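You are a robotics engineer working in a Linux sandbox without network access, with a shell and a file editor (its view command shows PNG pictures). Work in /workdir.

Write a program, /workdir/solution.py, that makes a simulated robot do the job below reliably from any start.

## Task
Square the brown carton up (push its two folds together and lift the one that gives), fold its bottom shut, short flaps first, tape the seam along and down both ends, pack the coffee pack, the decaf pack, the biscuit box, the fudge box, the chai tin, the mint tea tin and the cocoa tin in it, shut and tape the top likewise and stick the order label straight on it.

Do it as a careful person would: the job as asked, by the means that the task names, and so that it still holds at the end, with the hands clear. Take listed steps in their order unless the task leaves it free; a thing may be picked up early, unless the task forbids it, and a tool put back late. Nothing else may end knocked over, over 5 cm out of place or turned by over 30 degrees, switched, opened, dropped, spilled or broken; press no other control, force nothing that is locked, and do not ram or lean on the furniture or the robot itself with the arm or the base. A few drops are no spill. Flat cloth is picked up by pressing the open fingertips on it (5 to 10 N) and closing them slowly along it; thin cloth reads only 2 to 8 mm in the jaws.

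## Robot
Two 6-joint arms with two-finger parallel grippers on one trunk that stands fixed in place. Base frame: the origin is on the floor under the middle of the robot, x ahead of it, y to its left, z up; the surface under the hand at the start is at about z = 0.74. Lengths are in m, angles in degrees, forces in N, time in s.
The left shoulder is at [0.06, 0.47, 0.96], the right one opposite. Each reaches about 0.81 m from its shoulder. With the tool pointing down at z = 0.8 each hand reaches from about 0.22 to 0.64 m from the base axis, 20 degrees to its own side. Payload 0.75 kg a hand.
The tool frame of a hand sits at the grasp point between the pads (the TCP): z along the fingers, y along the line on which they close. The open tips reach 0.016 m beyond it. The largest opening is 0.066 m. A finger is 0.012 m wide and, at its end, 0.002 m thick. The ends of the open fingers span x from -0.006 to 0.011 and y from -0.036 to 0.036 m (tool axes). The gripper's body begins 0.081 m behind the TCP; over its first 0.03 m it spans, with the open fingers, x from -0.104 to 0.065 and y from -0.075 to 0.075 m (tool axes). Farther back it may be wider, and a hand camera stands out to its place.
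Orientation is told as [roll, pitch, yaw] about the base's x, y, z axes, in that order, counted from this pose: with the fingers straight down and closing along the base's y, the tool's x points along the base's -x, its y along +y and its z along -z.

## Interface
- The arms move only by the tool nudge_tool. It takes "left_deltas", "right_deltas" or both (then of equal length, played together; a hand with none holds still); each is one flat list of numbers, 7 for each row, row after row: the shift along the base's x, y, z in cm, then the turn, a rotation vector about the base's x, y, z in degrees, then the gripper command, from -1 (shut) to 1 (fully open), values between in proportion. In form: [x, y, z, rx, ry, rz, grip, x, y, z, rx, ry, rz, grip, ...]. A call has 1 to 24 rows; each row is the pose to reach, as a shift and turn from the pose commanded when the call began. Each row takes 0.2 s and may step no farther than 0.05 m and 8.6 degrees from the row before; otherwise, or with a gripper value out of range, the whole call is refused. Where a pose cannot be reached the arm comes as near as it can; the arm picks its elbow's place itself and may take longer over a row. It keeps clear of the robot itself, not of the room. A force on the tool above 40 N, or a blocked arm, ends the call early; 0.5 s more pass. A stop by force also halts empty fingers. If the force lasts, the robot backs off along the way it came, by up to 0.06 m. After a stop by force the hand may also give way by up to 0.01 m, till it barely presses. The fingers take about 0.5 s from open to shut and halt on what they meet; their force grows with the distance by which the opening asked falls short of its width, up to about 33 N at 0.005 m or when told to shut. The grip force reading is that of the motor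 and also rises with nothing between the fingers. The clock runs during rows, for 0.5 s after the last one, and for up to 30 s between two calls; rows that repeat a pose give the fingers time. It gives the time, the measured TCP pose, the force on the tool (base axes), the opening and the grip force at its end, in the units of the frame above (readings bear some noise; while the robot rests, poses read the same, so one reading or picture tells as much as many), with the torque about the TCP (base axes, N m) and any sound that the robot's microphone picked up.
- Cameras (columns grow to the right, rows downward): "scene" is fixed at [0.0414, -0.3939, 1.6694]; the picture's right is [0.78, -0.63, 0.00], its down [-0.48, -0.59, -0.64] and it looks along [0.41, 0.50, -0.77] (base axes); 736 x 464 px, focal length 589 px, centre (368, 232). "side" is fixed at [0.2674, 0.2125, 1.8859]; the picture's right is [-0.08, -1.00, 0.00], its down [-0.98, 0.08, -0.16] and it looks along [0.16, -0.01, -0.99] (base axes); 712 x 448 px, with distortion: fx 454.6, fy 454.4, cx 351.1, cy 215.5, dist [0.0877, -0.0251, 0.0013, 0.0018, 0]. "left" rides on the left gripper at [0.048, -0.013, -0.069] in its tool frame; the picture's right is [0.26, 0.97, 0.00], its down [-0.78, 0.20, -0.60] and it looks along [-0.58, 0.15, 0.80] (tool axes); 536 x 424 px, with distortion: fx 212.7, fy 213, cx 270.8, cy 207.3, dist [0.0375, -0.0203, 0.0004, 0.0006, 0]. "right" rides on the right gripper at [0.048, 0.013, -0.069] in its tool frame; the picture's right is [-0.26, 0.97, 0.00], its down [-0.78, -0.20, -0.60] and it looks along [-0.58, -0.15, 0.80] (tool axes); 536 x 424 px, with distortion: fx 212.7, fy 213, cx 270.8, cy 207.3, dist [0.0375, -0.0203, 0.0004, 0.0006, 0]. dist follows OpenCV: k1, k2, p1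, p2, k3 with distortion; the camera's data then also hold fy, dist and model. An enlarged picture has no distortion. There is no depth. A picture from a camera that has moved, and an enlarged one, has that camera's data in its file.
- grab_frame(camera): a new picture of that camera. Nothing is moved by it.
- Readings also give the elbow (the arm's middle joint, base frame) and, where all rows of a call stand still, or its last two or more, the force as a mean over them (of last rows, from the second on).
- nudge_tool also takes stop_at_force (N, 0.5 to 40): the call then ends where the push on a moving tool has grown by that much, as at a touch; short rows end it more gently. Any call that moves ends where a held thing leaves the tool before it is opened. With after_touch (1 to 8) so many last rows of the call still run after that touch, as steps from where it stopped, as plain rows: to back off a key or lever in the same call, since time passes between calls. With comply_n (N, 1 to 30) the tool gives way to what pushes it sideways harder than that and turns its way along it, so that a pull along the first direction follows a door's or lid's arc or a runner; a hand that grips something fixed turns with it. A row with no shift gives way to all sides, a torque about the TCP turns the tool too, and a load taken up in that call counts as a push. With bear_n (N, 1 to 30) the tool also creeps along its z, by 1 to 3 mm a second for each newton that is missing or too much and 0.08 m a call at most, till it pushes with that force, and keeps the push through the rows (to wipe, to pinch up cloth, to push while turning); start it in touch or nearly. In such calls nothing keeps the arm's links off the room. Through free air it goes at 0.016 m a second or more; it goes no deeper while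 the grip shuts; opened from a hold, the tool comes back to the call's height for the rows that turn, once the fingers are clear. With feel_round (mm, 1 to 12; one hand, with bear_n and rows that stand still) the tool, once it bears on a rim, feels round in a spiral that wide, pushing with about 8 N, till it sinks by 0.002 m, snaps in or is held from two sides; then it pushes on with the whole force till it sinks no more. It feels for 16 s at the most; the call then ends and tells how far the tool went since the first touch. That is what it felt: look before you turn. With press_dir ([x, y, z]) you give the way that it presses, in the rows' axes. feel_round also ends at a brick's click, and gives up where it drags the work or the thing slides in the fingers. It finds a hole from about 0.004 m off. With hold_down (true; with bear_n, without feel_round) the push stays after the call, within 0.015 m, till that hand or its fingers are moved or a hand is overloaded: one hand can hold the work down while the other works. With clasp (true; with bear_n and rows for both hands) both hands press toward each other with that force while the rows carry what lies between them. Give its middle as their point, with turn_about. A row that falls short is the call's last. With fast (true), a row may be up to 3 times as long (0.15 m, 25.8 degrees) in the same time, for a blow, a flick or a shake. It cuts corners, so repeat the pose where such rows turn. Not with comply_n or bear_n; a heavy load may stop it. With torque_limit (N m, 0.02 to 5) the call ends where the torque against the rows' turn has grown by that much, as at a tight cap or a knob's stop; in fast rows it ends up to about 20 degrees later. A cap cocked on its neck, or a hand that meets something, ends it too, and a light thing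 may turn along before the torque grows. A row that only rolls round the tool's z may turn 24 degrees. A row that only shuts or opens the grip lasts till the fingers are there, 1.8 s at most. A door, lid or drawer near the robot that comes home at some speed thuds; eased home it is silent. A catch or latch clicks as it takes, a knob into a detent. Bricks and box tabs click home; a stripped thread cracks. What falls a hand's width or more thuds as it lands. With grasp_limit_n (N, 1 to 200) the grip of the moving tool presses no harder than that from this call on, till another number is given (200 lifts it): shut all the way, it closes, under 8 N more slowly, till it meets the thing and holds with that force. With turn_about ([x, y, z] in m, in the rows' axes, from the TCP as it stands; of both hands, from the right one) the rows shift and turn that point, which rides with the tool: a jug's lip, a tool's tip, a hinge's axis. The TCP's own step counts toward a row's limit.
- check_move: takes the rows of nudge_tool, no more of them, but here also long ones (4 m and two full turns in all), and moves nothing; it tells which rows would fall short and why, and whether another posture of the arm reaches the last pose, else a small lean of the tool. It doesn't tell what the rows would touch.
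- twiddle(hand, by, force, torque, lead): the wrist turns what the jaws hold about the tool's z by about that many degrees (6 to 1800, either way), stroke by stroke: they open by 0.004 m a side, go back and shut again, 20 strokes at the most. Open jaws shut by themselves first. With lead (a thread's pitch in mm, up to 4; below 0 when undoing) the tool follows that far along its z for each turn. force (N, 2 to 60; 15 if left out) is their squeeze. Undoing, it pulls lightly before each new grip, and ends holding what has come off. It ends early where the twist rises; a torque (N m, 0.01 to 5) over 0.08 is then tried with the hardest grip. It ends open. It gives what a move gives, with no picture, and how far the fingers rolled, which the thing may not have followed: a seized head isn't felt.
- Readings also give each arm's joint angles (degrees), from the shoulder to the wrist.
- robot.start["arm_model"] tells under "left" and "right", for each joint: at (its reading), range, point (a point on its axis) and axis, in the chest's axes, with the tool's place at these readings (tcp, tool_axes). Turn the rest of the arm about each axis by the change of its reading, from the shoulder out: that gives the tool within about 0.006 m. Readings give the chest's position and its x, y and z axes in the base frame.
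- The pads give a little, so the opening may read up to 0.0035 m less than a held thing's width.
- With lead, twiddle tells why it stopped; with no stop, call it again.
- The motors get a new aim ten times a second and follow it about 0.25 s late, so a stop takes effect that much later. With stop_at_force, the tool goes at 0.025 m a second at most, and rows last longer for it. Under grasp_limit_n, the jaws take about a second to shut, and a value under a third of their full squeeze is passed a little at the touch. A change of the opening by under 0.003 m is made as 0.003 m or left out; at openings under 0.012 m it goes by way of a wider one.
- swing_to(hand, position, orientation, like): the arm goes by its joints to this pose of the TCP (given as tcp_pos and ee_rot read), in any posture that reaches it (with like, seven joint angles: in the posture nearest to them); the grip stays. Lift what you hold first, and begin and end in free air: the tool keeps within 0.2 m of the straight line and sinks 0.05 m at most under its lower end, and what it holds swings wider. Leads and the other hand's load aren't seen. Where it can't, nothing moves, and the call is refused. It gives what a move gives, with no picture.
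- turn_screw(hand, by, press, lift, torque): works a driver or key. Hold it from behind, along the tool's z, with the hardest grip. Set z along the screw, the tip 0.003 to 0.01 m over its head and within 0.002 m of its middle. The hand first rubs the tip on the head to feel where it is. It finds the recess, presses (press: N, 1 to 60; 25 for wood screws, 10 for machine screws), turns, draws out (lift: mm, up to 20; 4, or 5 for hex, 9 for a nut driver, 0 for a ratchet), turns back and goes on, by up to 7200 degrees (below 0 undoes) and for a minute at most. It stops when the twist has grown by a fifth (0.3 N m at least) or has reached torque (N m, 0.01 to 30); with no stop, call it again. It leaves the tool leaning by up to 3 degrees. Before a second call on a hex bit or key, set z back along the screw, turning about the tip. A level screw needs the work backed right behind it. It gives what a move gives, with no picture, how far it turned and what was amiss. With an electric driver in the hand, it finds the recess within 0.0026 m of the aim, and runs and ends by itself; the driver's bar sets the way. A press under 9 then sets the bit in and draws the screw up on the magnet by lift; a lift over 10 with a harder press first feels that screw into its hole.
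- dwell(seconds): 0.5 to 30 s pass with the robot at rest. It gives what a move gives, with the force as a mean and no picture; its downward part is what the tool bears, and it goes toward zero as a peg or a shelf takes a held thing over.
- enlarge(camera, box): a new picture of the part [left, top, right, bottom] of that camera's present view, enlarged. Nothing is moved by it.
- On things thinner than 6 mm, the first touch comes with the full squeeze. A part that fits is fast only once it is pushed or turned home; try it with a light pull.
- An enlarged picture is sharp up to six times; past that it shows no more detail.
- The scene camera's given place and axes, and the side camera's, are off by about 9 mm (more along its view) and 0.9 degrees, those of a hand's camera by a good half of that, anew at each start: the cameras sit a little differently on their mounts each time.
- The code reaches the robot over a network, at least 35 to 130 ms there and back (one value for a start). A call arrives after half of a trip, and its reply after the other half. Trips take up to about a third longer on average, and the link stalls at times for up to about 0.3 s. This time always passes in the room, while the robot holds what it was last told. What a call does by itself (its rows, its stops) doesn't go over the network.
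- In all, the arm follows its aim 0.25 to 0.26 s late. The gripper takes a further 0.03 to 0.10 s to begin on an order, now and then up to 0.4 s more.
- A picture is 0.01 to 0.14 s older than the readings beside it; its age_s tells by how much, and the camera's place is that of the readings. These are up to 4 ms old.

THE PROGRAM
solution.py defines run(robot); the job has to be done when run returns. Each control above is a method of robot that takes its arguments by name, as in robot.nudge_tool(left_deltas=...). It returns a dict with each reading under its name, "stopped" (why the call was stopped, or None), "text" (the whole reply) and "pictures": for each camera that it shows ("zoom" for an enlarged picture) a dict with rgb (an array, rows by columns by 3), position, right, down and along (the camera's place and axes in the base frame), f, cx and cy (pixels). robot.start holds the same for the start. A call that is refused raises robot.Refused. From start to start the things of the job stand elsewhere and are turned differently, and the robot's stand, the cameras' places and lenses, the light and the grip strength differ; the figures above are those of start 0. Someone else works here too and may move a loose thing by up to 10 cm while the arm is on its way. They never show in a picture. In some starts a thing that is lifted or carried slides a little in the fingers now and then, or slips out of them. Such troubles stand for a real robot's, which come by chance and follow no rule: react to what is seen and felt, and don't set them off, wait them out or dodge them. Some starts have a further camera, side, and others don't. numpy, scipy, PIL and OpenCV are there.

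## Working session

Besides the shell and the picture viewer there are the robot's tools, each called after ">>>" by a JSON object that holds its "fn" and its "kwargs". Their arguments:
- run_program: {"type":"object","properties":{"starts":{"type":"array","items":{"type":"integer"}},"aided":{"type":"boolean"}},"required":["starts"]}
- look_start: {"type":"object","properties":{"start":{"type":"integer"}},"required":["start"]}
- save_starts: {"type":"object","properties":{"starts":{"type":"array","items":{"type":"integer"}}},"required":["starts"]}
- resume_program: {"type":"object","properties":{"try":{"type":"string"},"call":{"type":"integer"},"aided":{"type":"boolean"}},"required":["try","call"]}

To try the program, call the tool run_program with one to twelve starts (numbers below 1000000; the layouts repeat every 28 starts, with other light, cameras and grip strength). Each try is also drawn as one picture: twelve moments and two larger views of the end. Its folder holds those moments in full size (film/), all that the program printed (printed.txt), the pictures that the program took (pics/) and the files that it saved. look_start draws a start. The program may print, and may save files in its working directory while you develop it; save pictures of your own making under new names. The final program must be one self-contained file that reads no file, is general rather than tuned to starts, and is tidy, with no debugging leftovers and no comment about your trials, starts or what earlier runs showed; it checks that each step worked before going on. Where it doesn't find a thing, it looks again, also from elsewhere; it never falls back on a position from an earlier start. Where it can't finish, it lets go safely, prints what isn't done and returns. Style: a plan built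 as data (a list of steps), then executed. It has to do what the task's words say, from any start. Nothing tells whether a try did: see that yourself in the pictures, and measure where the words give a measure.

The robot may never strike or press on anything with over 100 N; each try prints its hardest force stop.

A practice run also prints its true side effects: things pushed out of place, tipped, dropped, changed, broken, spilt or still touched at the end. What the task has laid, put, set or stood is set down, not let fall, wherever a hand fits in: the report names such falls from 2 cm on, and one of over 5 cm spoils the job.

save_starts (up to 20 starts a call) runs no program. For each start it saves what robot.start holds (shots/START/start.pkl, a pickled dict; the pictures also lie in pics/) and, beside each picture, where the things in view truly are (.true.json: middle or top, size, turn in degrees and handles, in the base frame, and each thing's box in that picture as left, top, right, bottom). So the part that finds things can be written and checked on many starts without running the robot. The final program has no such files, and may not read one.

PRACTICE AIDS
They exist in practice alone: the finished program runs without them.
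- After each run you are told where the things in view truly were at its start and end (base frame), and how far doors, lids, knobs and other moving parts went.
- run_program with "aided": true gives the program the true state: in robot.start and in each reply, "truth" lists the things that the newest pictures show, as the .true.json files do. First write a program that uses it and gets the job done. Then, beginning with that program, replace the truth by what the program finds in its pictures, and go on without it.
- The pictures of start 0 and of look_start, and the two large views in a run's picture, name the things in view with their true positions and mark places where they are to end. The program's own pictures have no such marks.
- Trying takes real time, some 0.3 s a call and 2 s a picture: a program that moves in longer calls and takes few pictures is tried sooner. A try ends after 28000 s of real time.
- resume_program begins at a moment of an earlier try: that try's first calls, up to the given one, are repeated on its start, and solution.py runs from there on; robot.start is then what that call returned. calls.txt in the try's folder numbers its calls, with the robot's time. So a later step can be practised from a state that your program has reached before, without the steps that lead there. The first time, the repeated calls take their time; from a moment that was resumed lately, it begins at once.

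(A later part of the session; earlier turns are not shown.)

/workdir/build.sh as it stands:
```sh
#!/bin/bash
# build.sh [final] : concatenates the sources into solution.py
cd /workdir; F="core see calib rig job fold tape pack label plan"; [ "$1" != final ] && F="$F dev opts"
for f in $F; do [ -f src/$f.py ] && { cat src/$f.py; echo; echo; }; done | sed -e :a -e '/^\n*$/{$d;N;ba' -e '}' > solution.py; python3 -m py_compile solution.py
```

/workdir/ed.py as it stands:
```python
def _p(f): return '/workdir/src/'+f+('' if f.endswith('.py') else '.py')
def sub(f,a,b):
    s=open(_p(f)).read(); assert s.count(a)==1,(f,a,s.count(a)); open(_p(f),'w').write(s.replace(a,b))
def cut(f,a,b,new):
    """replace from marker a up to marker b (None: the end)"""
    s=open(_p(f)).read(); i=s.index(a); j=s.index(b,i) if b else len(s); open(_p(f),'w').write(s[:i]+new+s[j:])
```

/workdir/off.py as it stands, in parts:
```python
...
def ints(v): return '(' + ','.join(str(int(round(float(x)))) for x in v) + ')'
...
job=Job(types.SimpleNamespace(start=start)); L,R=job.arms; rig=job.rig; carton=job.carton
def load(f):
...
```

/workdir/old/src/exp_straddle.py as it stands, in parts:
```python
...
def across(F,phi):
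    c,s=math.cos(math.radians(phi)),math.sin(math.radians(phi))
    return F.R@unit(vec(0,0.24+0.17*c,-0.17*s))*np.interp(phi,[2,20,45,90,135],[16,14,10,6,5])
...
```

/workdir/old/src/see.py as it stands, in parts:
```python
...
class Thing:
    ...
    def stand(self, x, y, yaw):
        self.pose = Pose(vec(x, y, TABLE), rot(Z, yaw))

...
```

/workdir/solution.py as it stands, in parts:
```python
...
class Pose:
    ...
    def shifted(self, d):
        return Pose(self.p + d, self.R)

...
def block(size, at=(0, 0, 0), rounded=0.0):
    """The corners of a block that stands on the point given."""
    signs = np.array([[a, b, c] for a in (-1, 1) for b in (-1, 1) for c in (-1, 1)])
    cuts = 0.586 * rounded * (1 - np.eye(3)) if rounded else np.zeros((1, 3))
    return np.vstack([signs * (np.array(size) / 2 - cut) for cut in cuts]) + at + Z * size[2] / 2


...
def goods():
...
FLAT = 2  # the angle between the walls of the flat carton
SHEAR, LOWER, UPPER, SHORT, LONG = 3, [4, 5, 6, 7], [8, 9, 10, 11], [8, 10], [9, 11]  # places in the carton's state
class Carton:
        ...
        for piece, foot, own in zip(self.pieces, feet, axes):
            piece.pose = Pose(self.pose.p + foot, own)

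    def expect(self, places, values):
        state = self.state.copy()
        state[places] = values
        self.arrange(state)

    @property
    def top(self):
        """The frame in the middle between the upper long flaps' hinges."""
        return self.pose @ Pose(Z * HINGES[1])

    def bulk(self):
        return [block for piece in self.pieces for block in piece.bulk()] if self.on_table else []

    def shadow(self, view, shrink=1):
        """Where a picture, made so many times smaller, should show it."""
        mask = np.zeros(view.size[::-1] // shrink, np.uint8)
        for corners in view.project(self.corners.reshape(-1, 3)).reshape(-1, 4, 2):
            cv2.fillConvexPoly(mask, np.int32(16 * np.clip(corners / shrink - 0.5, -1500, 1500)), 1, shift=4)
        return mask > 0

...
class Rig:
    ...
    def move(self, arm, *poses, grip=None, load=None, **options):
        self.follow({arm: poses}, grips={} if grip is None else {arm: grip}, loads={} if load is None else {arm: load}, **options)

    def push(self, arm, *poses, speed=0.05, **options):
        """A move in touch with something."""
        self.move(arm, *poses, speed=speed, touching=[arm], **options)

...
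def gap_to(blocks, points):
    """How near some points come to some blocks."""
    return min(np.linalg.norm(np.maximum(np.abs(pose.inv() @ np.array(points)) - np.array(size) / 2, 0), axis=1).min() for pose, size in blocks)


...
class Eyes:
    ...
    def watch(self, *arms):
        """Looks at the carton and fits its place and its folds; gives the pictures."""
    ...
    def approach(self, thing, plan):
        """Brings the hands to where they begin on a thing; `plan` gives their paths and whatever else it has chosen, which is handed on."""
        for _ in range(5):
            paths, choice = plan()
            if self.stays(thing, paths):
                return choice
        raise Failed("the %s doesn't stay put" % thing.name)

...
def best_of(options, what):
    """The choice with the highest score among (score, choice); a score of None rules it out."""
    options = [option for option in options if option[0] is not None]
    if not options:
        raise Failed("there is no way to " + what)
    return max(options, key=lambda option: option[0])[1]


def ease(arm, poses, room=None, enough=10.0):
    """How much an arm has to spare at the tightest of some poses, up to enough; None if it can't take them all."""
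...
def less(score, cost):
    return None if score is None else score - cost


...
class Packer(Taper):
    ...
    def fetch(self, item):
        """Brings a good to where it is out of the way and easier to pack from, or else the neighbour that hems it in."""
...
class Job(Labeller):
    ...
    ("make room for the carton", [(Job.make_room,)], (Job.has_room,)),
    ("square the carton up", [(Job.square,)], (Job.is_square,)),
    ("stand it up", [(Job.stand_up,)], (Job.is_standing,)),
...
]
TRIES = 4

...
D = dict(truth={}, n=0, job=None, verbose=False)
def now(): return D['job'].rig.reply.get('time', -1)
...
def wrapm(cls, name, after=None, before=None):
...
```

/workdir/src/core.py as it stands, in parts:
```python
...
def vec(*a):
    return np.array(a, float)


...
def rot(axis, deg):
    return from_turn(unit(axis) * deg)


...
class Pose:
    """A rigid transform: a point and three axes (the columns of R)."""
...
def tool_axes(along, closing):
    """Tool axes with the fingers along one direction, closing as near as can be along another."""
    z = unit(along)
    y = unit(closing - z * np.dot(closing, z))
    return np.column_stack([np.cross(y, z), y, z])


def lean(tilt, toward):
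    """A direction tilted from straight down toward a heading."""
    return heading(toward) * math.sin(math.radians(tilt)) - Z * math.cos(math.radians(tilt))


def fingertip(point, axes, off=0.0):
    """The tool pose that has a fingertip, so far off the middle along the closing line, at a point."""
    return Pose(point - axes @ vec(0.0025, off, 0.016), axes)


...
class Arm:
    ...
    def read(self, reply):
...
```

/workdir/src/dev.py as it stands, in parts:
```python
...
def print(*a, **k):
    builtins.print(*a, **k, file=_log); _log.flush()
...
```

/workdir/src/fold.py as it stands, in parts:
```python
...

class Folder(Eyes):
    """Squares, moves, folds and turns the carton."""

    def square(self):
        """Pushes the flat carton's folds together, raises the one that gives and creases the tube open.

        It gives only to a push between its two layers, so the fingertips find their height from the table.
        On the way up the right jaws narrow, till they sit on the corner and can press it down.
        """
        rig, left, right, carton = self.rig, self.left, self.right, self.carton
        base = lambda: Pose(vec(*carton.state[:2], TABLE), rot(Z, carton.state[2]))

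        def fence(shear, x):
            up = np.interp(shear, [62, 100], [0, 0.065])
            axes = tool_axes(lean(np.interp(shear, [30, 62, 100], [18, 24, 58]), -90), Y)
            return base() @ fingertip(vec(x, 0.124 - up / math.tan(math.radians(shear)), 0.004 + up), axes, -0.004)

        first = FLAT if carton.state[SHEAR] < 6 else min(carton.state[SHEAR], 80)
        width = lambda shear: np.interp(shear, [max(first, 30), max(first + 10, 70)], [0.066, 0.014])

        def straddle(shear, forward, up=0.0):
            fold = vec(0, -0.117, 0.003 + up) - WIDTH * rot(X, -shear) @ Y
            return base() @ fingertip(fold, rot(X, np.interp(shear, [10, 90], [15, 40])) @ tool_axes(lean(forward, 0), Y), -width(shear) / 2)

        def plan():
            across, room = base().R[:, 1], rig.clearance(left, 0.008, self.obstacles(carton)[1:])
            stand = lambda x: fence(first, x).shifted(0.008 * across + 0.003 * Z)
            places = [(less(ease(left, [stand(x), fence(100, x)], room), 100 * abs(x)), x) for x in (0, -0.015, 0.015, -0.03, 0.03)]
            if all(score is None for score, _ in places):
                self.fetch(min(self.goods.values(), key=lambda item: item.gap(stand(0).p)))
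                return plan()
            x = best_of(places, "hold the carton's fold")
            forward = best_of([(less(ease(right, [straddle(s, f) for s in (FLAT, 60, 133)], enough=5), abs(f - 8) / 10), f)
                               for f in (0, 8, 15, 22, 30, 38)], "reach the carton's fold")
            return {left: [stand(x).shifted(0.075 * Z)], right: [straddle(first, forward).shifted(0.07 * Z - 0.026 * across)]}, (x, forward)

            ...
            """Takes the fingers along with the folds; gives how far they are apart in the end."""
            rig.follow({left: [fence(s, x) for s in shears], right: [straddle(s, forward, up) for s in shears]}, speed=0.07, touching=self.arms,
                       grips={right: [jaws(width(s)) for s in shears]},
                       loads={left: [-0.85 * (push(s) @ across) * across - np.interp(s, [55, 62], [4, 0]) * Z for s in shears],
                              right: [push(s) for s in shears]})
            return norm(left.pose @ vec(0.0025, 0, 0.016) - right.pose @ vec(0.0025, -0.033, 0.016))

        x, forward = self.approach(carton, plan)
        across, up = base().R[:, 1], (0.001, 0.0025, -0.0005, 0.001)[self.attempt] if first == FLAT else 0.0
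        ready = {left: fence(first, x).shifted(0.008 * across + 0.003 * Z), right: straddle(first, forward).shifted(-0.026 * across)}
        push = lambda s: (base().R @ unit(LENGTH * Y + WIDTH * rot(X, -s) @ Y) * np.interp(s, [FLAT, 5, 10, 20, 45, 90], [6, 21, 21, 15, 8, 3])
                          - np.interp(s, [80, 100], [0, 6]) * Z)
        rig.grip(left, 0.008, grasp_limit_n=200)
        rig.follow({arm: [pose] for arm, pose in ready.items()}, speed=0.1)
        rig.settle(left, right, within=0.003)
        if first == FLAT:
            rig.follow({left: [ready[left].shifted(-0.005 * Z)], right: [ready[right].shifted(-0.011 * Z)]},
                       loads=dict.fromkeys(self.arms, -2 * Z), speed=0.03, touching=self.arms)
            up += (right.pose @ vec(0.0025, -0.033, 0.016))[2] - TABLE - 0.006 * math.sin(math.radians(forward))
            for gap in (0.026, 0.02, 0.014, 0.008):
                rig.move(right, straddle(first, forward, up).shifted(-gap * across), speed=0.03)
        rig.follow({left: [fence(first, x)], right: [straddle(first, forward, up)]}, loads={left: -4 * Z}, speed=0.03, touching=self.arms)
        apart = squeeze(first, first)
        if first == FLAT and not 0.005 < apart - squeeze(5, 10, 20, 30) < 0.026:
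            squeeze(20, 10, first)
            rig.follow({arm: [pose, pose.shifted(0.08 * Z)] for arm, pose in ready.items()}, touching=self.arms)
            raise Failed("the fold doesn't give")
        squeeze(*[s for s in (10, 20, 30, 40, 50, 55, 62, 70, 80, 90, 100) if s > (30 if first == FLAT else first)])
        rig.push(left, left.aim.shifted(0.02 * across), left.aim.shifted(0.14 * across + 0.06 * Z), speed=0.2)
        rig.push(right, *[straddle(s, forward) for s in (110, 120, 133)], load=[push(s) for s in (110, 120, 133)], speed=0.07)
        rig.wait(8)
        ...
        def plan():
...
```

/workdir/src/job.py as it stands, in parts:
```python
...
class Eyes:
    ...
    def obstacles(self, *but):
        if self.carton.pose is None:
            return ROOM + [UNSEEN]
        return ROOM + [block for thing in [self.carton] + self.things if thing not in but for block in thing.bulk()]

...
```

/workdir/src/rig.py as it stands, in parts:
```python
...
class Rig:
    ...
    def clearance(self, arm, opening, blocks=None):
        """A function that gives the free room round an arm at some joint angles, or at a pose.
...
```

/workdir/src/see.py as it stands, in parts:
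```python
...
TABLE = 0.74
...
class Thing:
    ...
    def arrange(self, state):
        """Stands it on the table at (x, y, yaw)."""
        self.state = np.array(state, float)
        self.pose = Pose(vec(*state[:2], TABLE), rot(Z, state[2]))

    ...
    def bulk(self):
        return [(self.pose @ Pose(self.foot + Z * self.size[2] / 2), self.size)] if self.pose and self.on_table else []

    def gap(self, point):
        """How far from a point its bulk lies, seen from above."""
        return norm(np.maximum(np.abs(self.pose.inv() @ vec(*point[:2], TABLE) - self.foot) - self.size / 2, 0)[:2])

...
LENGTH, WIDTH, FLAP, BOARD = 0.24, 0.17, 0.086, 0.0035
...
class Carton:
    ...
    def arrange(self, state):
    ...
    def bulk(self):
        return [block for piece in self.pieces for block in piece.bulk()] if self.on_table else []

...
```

View /workdir/v/a.png

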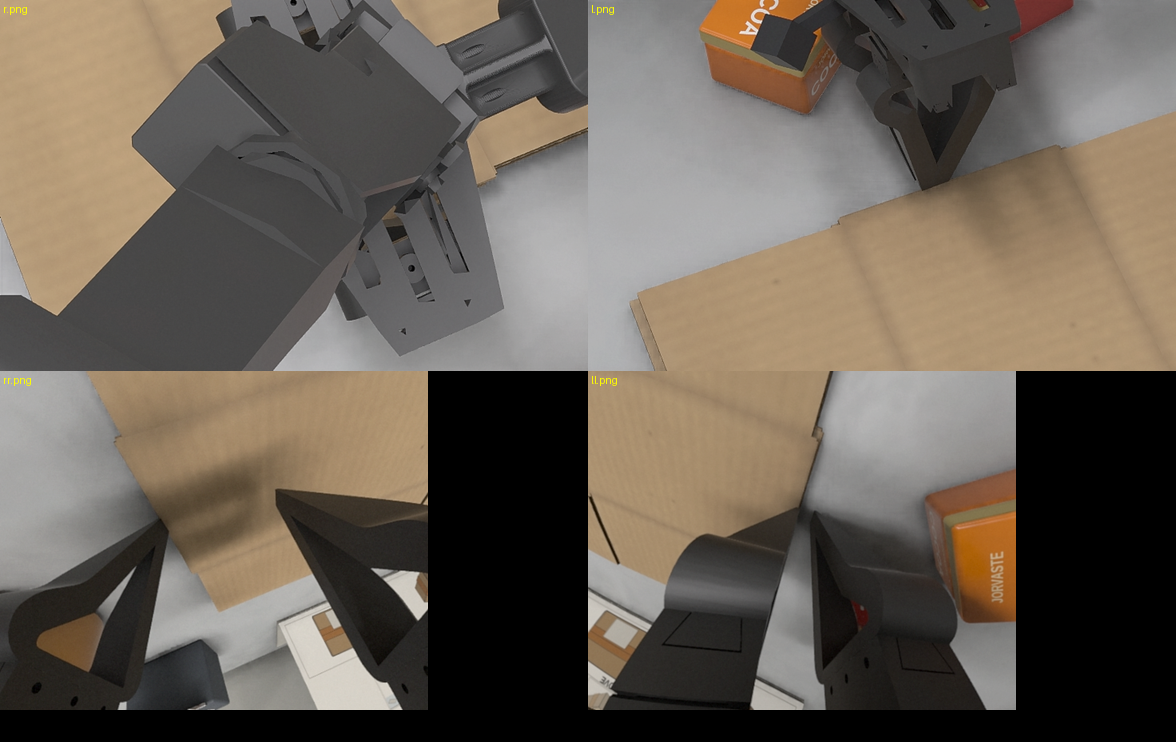

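```bash
cd /workdir; grep -A14 "t=222.9 stopped" runs/184_start46/log.txt | cut -c1-150; grep -E "pick_out|confirm" runs/184_start46/log.txt | sed -n 3,14p | cut -c1-100; cat > /tmp/t.py <<'E'
import pickle,glob,json
d=pickle.load(open(sorted(glob.glob('/workdir/runs/184_start46/v*_gun.pkl'))[0],'rb'))
print(d['truth']['red tape gun'])
exec(open('/workdir/off.py').read())
for s in range(14):
    T={}
    for f in glob.glob('/workdir/shots/%d/pics/*.true.json'%s):
        j=json.load(open(f)); j=j if isinstance(j,list) else j.get('things',j)
        T.update({t['name']:t for t in j})
    if 'red tape gun' not in T: print(s,'no gun'); continue
    g,c=T['red tape gun'],T['brown carton']
    job.gun.arrange([*g['centre'][:2],g['yaw']])
    base=Pose(vec(*c['centre'][:2],TABLE),rot(Z,c['yaw']+90))
    fold=vec(0,-0.117,0.003)-WIDTH*rot(X,-2)@Y
    P=base@fingertip(fold+vec(0,-0.026,0),rot(X,15)@tool_axes(lean(8,0),Y),-0.033)
    print(s,g['centre'],g['yaw'],c['centre'],c['yaw'],'room %.3f'%rig.clearance(R,0.066,job.gun.bulk())(P))
E
./py /tmp/t.py
```

```text
  >> t=222.9 stopped in row 5 (right hand): the held thing left the tool; the commanded pose is now the measured one
   FAILED t=222.9 | l p(344,-15,944) e(0,0,0) r0.0 F(0,0,4) o66.0 | r p(421,-488,877) e(0,0,0) r0.0 F(1,-1,0) o0.0
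    est (397,-48,877) y-18 sh92 U(86,87,88,90) | err(-5,-4,1) -0.8 up(0,0,-10) phi88 bB=90 fB=90 lB=93 rB=93
shut and tape the bottom: stopped in row 5 (right hand): the held thing left the tool; the commanded pose is now the measured one
   watch t=238 m0.96 q0.89 n4 est (393,-48,877) y-18 sh92 U(86,55,87,54) | err(-5,-3,1) -0.4 up(0,0,-10) phi88 bB=54 fB=53 lB=93 rB=93
   recovered t=238
   watch t=243 m0.97 q0.87 n4 est (393,-48,877) y-18 sh92 U(85,55,85,54) | err(-5,-3,1) -0.6 up(0,0,-10) phi88 bB=54 fB=53 lB=93 rB=93
STEP 5.5 check false t=242.9
STEP 5.0 shift -18 t=242.9
STEP 5.1 fold_long  t=242.9
   watch t=272 m0.99 q0.87 n2 est (395,-48,877) y-18 sh92 U(87,86,90,90) | err(-4,-4,1) -0.8 up(0,0,-10) phi88 bB=90 fB=90 lB=93 rB=93
STEP 5.2 take_gun  t=272.0
   pick_out True q0.89 tape(67,-46,9)
   confirm True q0.89 tape(67,-46,9)
   confirm True q0.90 tape(68,-46,9)
   confirm True q0.94 tape(-10,-5,0)
   confirm True q0.90 tape(-10,-5,0)
   pick_out True q0.89 tape(67,-46,9)
   confirm True q0.89 tape(67,-46,9)
   confirm True q0.90 tape(68,-46,9)
   confirm True q0.97 tape(-10,-5,0)
   confirm True q0.91 tape(-11,-6,0)
   confirm True q0.91 tape(-11,-5,0)
   confirm True q0.92 coff(-3,-1,-1)
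   confirm True q0.94 coff(-3,-1,-1)
   confirm True q0.92 deca(-3,-1,-1)
   confirm True q0.93 deca(-2,-1,-1)
{'name': 'red tape gun', 'centre': [0.416, -0.476, 0.849], 'size': [0.307, 0.125, 0.058], 'yaw': 12.0, 'tilt': 1, 'foot_top_z': [0.818, 0.88], 'handles': [[0.328, -0.511, 0.85]]}
0 no gun
1 no gun
2 no gun
3 no gun
4 no gun
5 no gun
6 no gun
7 no gun
8 no gun
9 no gun
10 no gun
11 no gun
12 no gun
13 no gun
```

```bash
cd /workdir; cat > /tmp/t.py <<'E'
exec(open('/workdir/off.py').read())
for r in sorted(glob.glob('/workdir/runs/17[49]_*')+glob.glob('/workdir/runs/184_*')):
    fs=sorted(glob.glob(r+'/v0*.pkl'))
    for f in fs[:1]+(fs[2:3] if r.endswith('42') else []):
        V,d=load(f); base=Pose(vec(*carton.state[:2],TABLE),rot(Z,carton.state[2]))
        fold=vec(0,-0.117,0.003)-WIDTH*rot(X,-2)@Y
        P=base@fingertip(fold+vec(0,-0.026,0),rot(X,15)@tool_axes(lean(8,0),Y),-0.033)
        print(r[-7:],ints(job.gun.state*vec(1000,1000,1)),ints(carton.state[:3]*vec(1000,1000,1)),'room %.3f'%rig.clearance(R,0.066,job.obstacles(carton)[1:])(P),'gap %.3f'%job.gun.gap(base@fold))
E
./py /tmp/t.py
```

```text
start28 (459,-327,10) (443,115,0) room 0.022 gap 0.093
start29 (463,-374,10) (408,36,11) room -0.001 gap 0.063
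start30 (412,-425,11) (435,-17,1) room -0.010 gap 0.052
start31 (415,-474,11) (383,-41,-3) room 0.020 gap 0.090
start34 (506,-475,11) (490,-34,0) room 0.021 gap 0.092
start38 (459,-333,10) (447,113,-1) room 0.024 gap 0.096
start35 (423,-321,11) (439,77,4) room -0.016 gap 0.041
start36 (413,-378,11) (362,62,3) room 0.023 gap 0.095
start37 (468,-421,11) (414,22,0) room 0.029 gap 0.101
start39 (463,-530,10) (447,-88,0) room 0.021 gap 0.093
start40 (413,-478,10) (404,-47,2) room 0.010 gap 0.079
start41 (460,-426,10) (447,16,0) room 0.021 gap 0.092
start18 (406,-480,10) (414,-37,11) room 0.014 gap 0.086
start42 (416,-377,11) (400,65,0) room 0.022 gap 0.093
start42 (416,-377,11) (381,0,10) room -0.022 gap 0.027
start43 (467,-527,10) (454,-85,0) room 0.022 gap 0.093
start44 (416,-373,11) (416,39,-17) room 0.024 gap 0.087
start45 (419,-375,11) (470,20,-8) room -0.016 gap 0.044
start46 (404,-480,10) (412,-37,11) room 0.014 gap 0.086
```

```bash
cd /workdir; cat > /tmp/t.py <<'E'
exec(open('/workdir/off.py').read())
for r in sorted(glob.glob('/workdir/runs/17[49]_*')+glob.glob('/workdir/runs/184_*')):
    fs=sorted(glob.glob(r+'/v0*.pkl')); out=[]
    for f in fs:
        if f.endswith('gun.pkl'): break
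        d=pickle.load(open(f,'rb')); t=d['truth'].get('red tape gun')
        if t and (not out or out[-1][1:]!=(t['centre'][:2],t['yaw'])): out.append((f[-17:-4][:6],t['centre'][:2],t['yaw']))
    print(r[-7:],out)
E
./py /tmp/t.py
```

```text
start28 [('v0050_', [0.464, -0.326], 10.0)]
start29 [('v0052_', [0.464, -0.376], 10.0), ('29/v02', [0.454, -0.387], 16.0)]
start30 [('v0052_', [0.414, -0.426], 10.0), ('0/v009', [0.413, -0.438], 5.0)]
start31 [('v0056_', [0.414, -0.476], 10.0)]
start34 [('v0052_', [0.514, -0.476], 10.0)]
start38 [('v0052_', [0.464, -0.326], 10.0)]
start35 [('v0053_', [0.414, -0.326], 10.0), ('5/v017', [0.412, -0.347], 5.0)]
start36 [('v0054_', [0.414, -0.376], 10.0)]
start37 [('v0053_', [0.464, -0.426], 10.0)]
start39 [('v0059_', [0.464, -0.526], 10.0)]
start40 [('v0053_', [0.414, -0.476], 10.0)]
start41 [('v0054_', [0.464, -0.426], 10.0)]
start18 [('v0072_', [0.414, -0.476], 10.0)]
start42 [('v0049_', [0.414, -0.376], 10.0), ('42/v00', [0.413, -0.374], 8.0), ('2/v009', [0.414, -0.384], 8.0), ('2/v013', [0.412, -0.416], 0.0)]
start43 [('v0054_', [0.464, -0.526], 10.0)]
start44 [('v0051_', [0.414, -0.376], 10.0)]
start45 [('v0051_', [0.414, -0.376], 10.0), ('v0202_', [0.418, -0.406], 7.0)]
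start46 [('v0052_', [0.414, -0.476], 10.0)]
```

```bash
cd /workdir; cat > /tmp/e.py <<'E'
from ed import *
sub('fold','''class Folder(Eyes):
    """Squares, moves, folds and turns the carton."""

''','''def at_fold(carton, shear, forward, up=0.0, width=0.066):
    """The right hand's pose, leaning forward, with its outer fingertip at the lying carton's fold that gives."""
    fold = vec(0, -0.117, 0.003 + up) - WIDTH * rot(X, -shear) @ Y
    return carton.ground @ fingertip(fold, rot(X, np.interp(shear, [10, 90], [15, 40])) @ tool_axes(lean(forward, 0), Y), -width / 2)


class Folder(Eyes):
    """Squares, moves, folds and turns the carton."""

    def lean_for_fold(self):
        return best_of([(less(ease(self.right, [at_fold(self.carton, shear, forward) for shear in (FLAT, 60, 133)], enough=5), abs(forward - 8) / 10), forward)
                        for forward in (0, 8, 15, 22, 30, 38)], "reach the carton's fold")

    def free_fold(self):
        """Slides the flat carton away from what leaves the right hand too little room at its fold."""
        rig, right, carton = self.rig, self.right, self.carton
        hand = lambda across, up: at_fold(carton, FLAT, self.lean_for_fold(), up).shifted(across * carton.ground.R[:, 1])
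        lack = 0.003 - rig.clearance(right, 0.066, self.obstacles(carton)[1:])(hand(-0.026, 0))
        if lack < 0 or carton.state[SHEAR] > 6:
            return
        shift = (lack + 0.012) * carton.ground.R[:, 1]
        for item in self.goods.values():
            if gap_to(carton.bulk(), item.pose @ block(item.size) - shift) < 0.005:
                self.fetch(item)
        self.approach(carton, lambda: ({right: [hand(0.07, 0.07)]}, None))
        rig.move(right, hand(0.07, 0.016), speed=0.1)
        rig.push(right, hand(0.07, 0.004), hand(0.07, 0.004).shifted(shift), load=-4 * Z, speed=0.04)
        rig.move(right, right.aim.shifted(0.07 * Z))
        carton.expect([0, 1], carton.state[:2] + shift[:2])
        self.watch()

''')
cut('fold','''        base = lambda: Pose(vec(*carton.state[:2], TABLE)''','''        def plan():
            across, room''','''        first = FLAT if carton.state[SHEAR] < 6 else min(carton.state[SHEAR], 80)
        width = lambda shear: np.interp(shear, [max(first, 30), max(first + 10, 70)], [0.066, 0.014])
        straddle = lambda shear, forward, up=0.0: at_fold(carton, shear, forward, up, width(shear))

        def fence(shear, x):
            up = np.interp(shear, [62, 100], [0, 0.065])
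            axes = tool_axes(lean(np.interp(shear, [30, 62, 100], [18, 24, 58]), -90), Y)
            return carton.ground @ fingertip(vec(x, 0.124 - up / math.tan(math.radians(shear)), 0.004 + up), axes, -0.004)

''')
cut('fold','''            x = best_of(places, "hold''','''            return {left: [stand(x)''','''            x, forward = best_of(places, "hold the carton's fold"), self.lean_for_fold()
''')
s=open('/workdir/src/fold.py').read().replace('base().R','carton.ground.R'); open('/workdir/src/fold.py','w').write(s)
sub('fold','(0.001, 0.0025, -0.0005, 0.001)[self.attempt]','(0.001, 0.0025, -0.0005)[self.attempt % 3]')
sub('fold','''.shifted(-gap * across), speed=0.03)
''','''.shifted(-gap * across), speed=0.03)
            carton.expect([0, 1], carton.state[:2] + 0.008 * across[:2])  # the left fingertip keeps its hold on the table
''')
sub('see','''    @property
    def top(self):''','''    @property
    def ground(self):
        """The frame on the table by which it is placed."""
        return Pose(vec(*self.state[:2], TABLE), rot(Z, self.state[2]))

    @property
    def top(self):''')
sub('plan','[(Job.square,)]','[(Job.free_fold,), (Job.square,)]')
sub('plan','TRIES = 4','TRIES = 5')
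E
./py /tmp/e.py; cat > src/opts.py <<'E'
STOP=(3,0); MOST_FAILS=3; D["verbose"]=0
def _sq(self,r,*a,**k):
    if D['step']==(2,1) and len(k.get('touching',()))==2: print('     t=%.1f'%now(),*['%s%s F%s'%(a.name[0],ints(1000*(a.pose.p-a.aim.p)),ints(a.force)) for a in self.arms])
wrapm(Rig,'follow',_sq)
E
./build.sh; grep -n "base()" solution.py; sed -n '/def square/,/def is_square/p' solution.py | head -30
```

```text
    def square(self):
        """Pushes the flat carton's folds together, raises the one that gives and creases the tube open.

        It gives only to a push between its two layers, so the fingertips find their height from the table.
        On the way up the right jaws narrow, till they sit on the corner and can press it down.
        """
        rig, left, right, carton = self.rig, self.left, self.right, self.carton
        first = FLAT if carton.state[SHEAR] < 6 else min(carton.state[SHEAR], 80)
        width = lambda shear: np.interp(shear, [max(first, 30), max(first + 10, 70)], [0.066, 0.014])
        straddle = lambda shear, forward, up=0.0: at_fold(carton, shear, forward, up, width(shear))

        def fence(shear, x):
            up = np.interp(shear, [62, 100], [0, 0.065])
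            axes = tool_axes(lean(np.interp(shear, [30, 62, 100], [18, 24, 58]), -90), Y)
            return carton.ground @ fingertip(vec(x, 0.124 - up / math.tan(math.radians(shear)), 0.004 + up), axes, -0.004)

        def plan():
            across, room = carton.ground.R[:, 1], rig.clearance(left, 0.008, self.obstacles(carton)[1:])
            stand = lambda x: fence(first, x).shifted(0.008 * across + 0.003 * Z)
            places = [(less(ease(left, [stand(x), fence(100, x)], room), 100 * abs(x)), x) for x in (0, -0.015, 0.015, -0.03, 0.03)]
            if all(score is None for score, _ in places):
                self.fetch(min(self.goods.values(), key=lambda item: item.gap(stand(0).p)))
                return plan()
            x, forward = best_of(places, "hold the carton's fold"), self.lean_for_fold()
            return {left: [stand(x).shifted(0.075 * Z)], right: [straddle(first, forward).shifted(0.07 * Z - 0.026 * across)]}, (x, forward)

        def squeeze(*shears):
            """Takes the fingers along with the folds; gives how far they are apart in the end."""
            rig.follow({left: [fence(s, x) for s in shears], right: [straddle(s, forward, up) for s in shears]}, speed=0.07, touching=self.arms,
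                       grips={right: [jaws(width(s)) for s in shears]},
```

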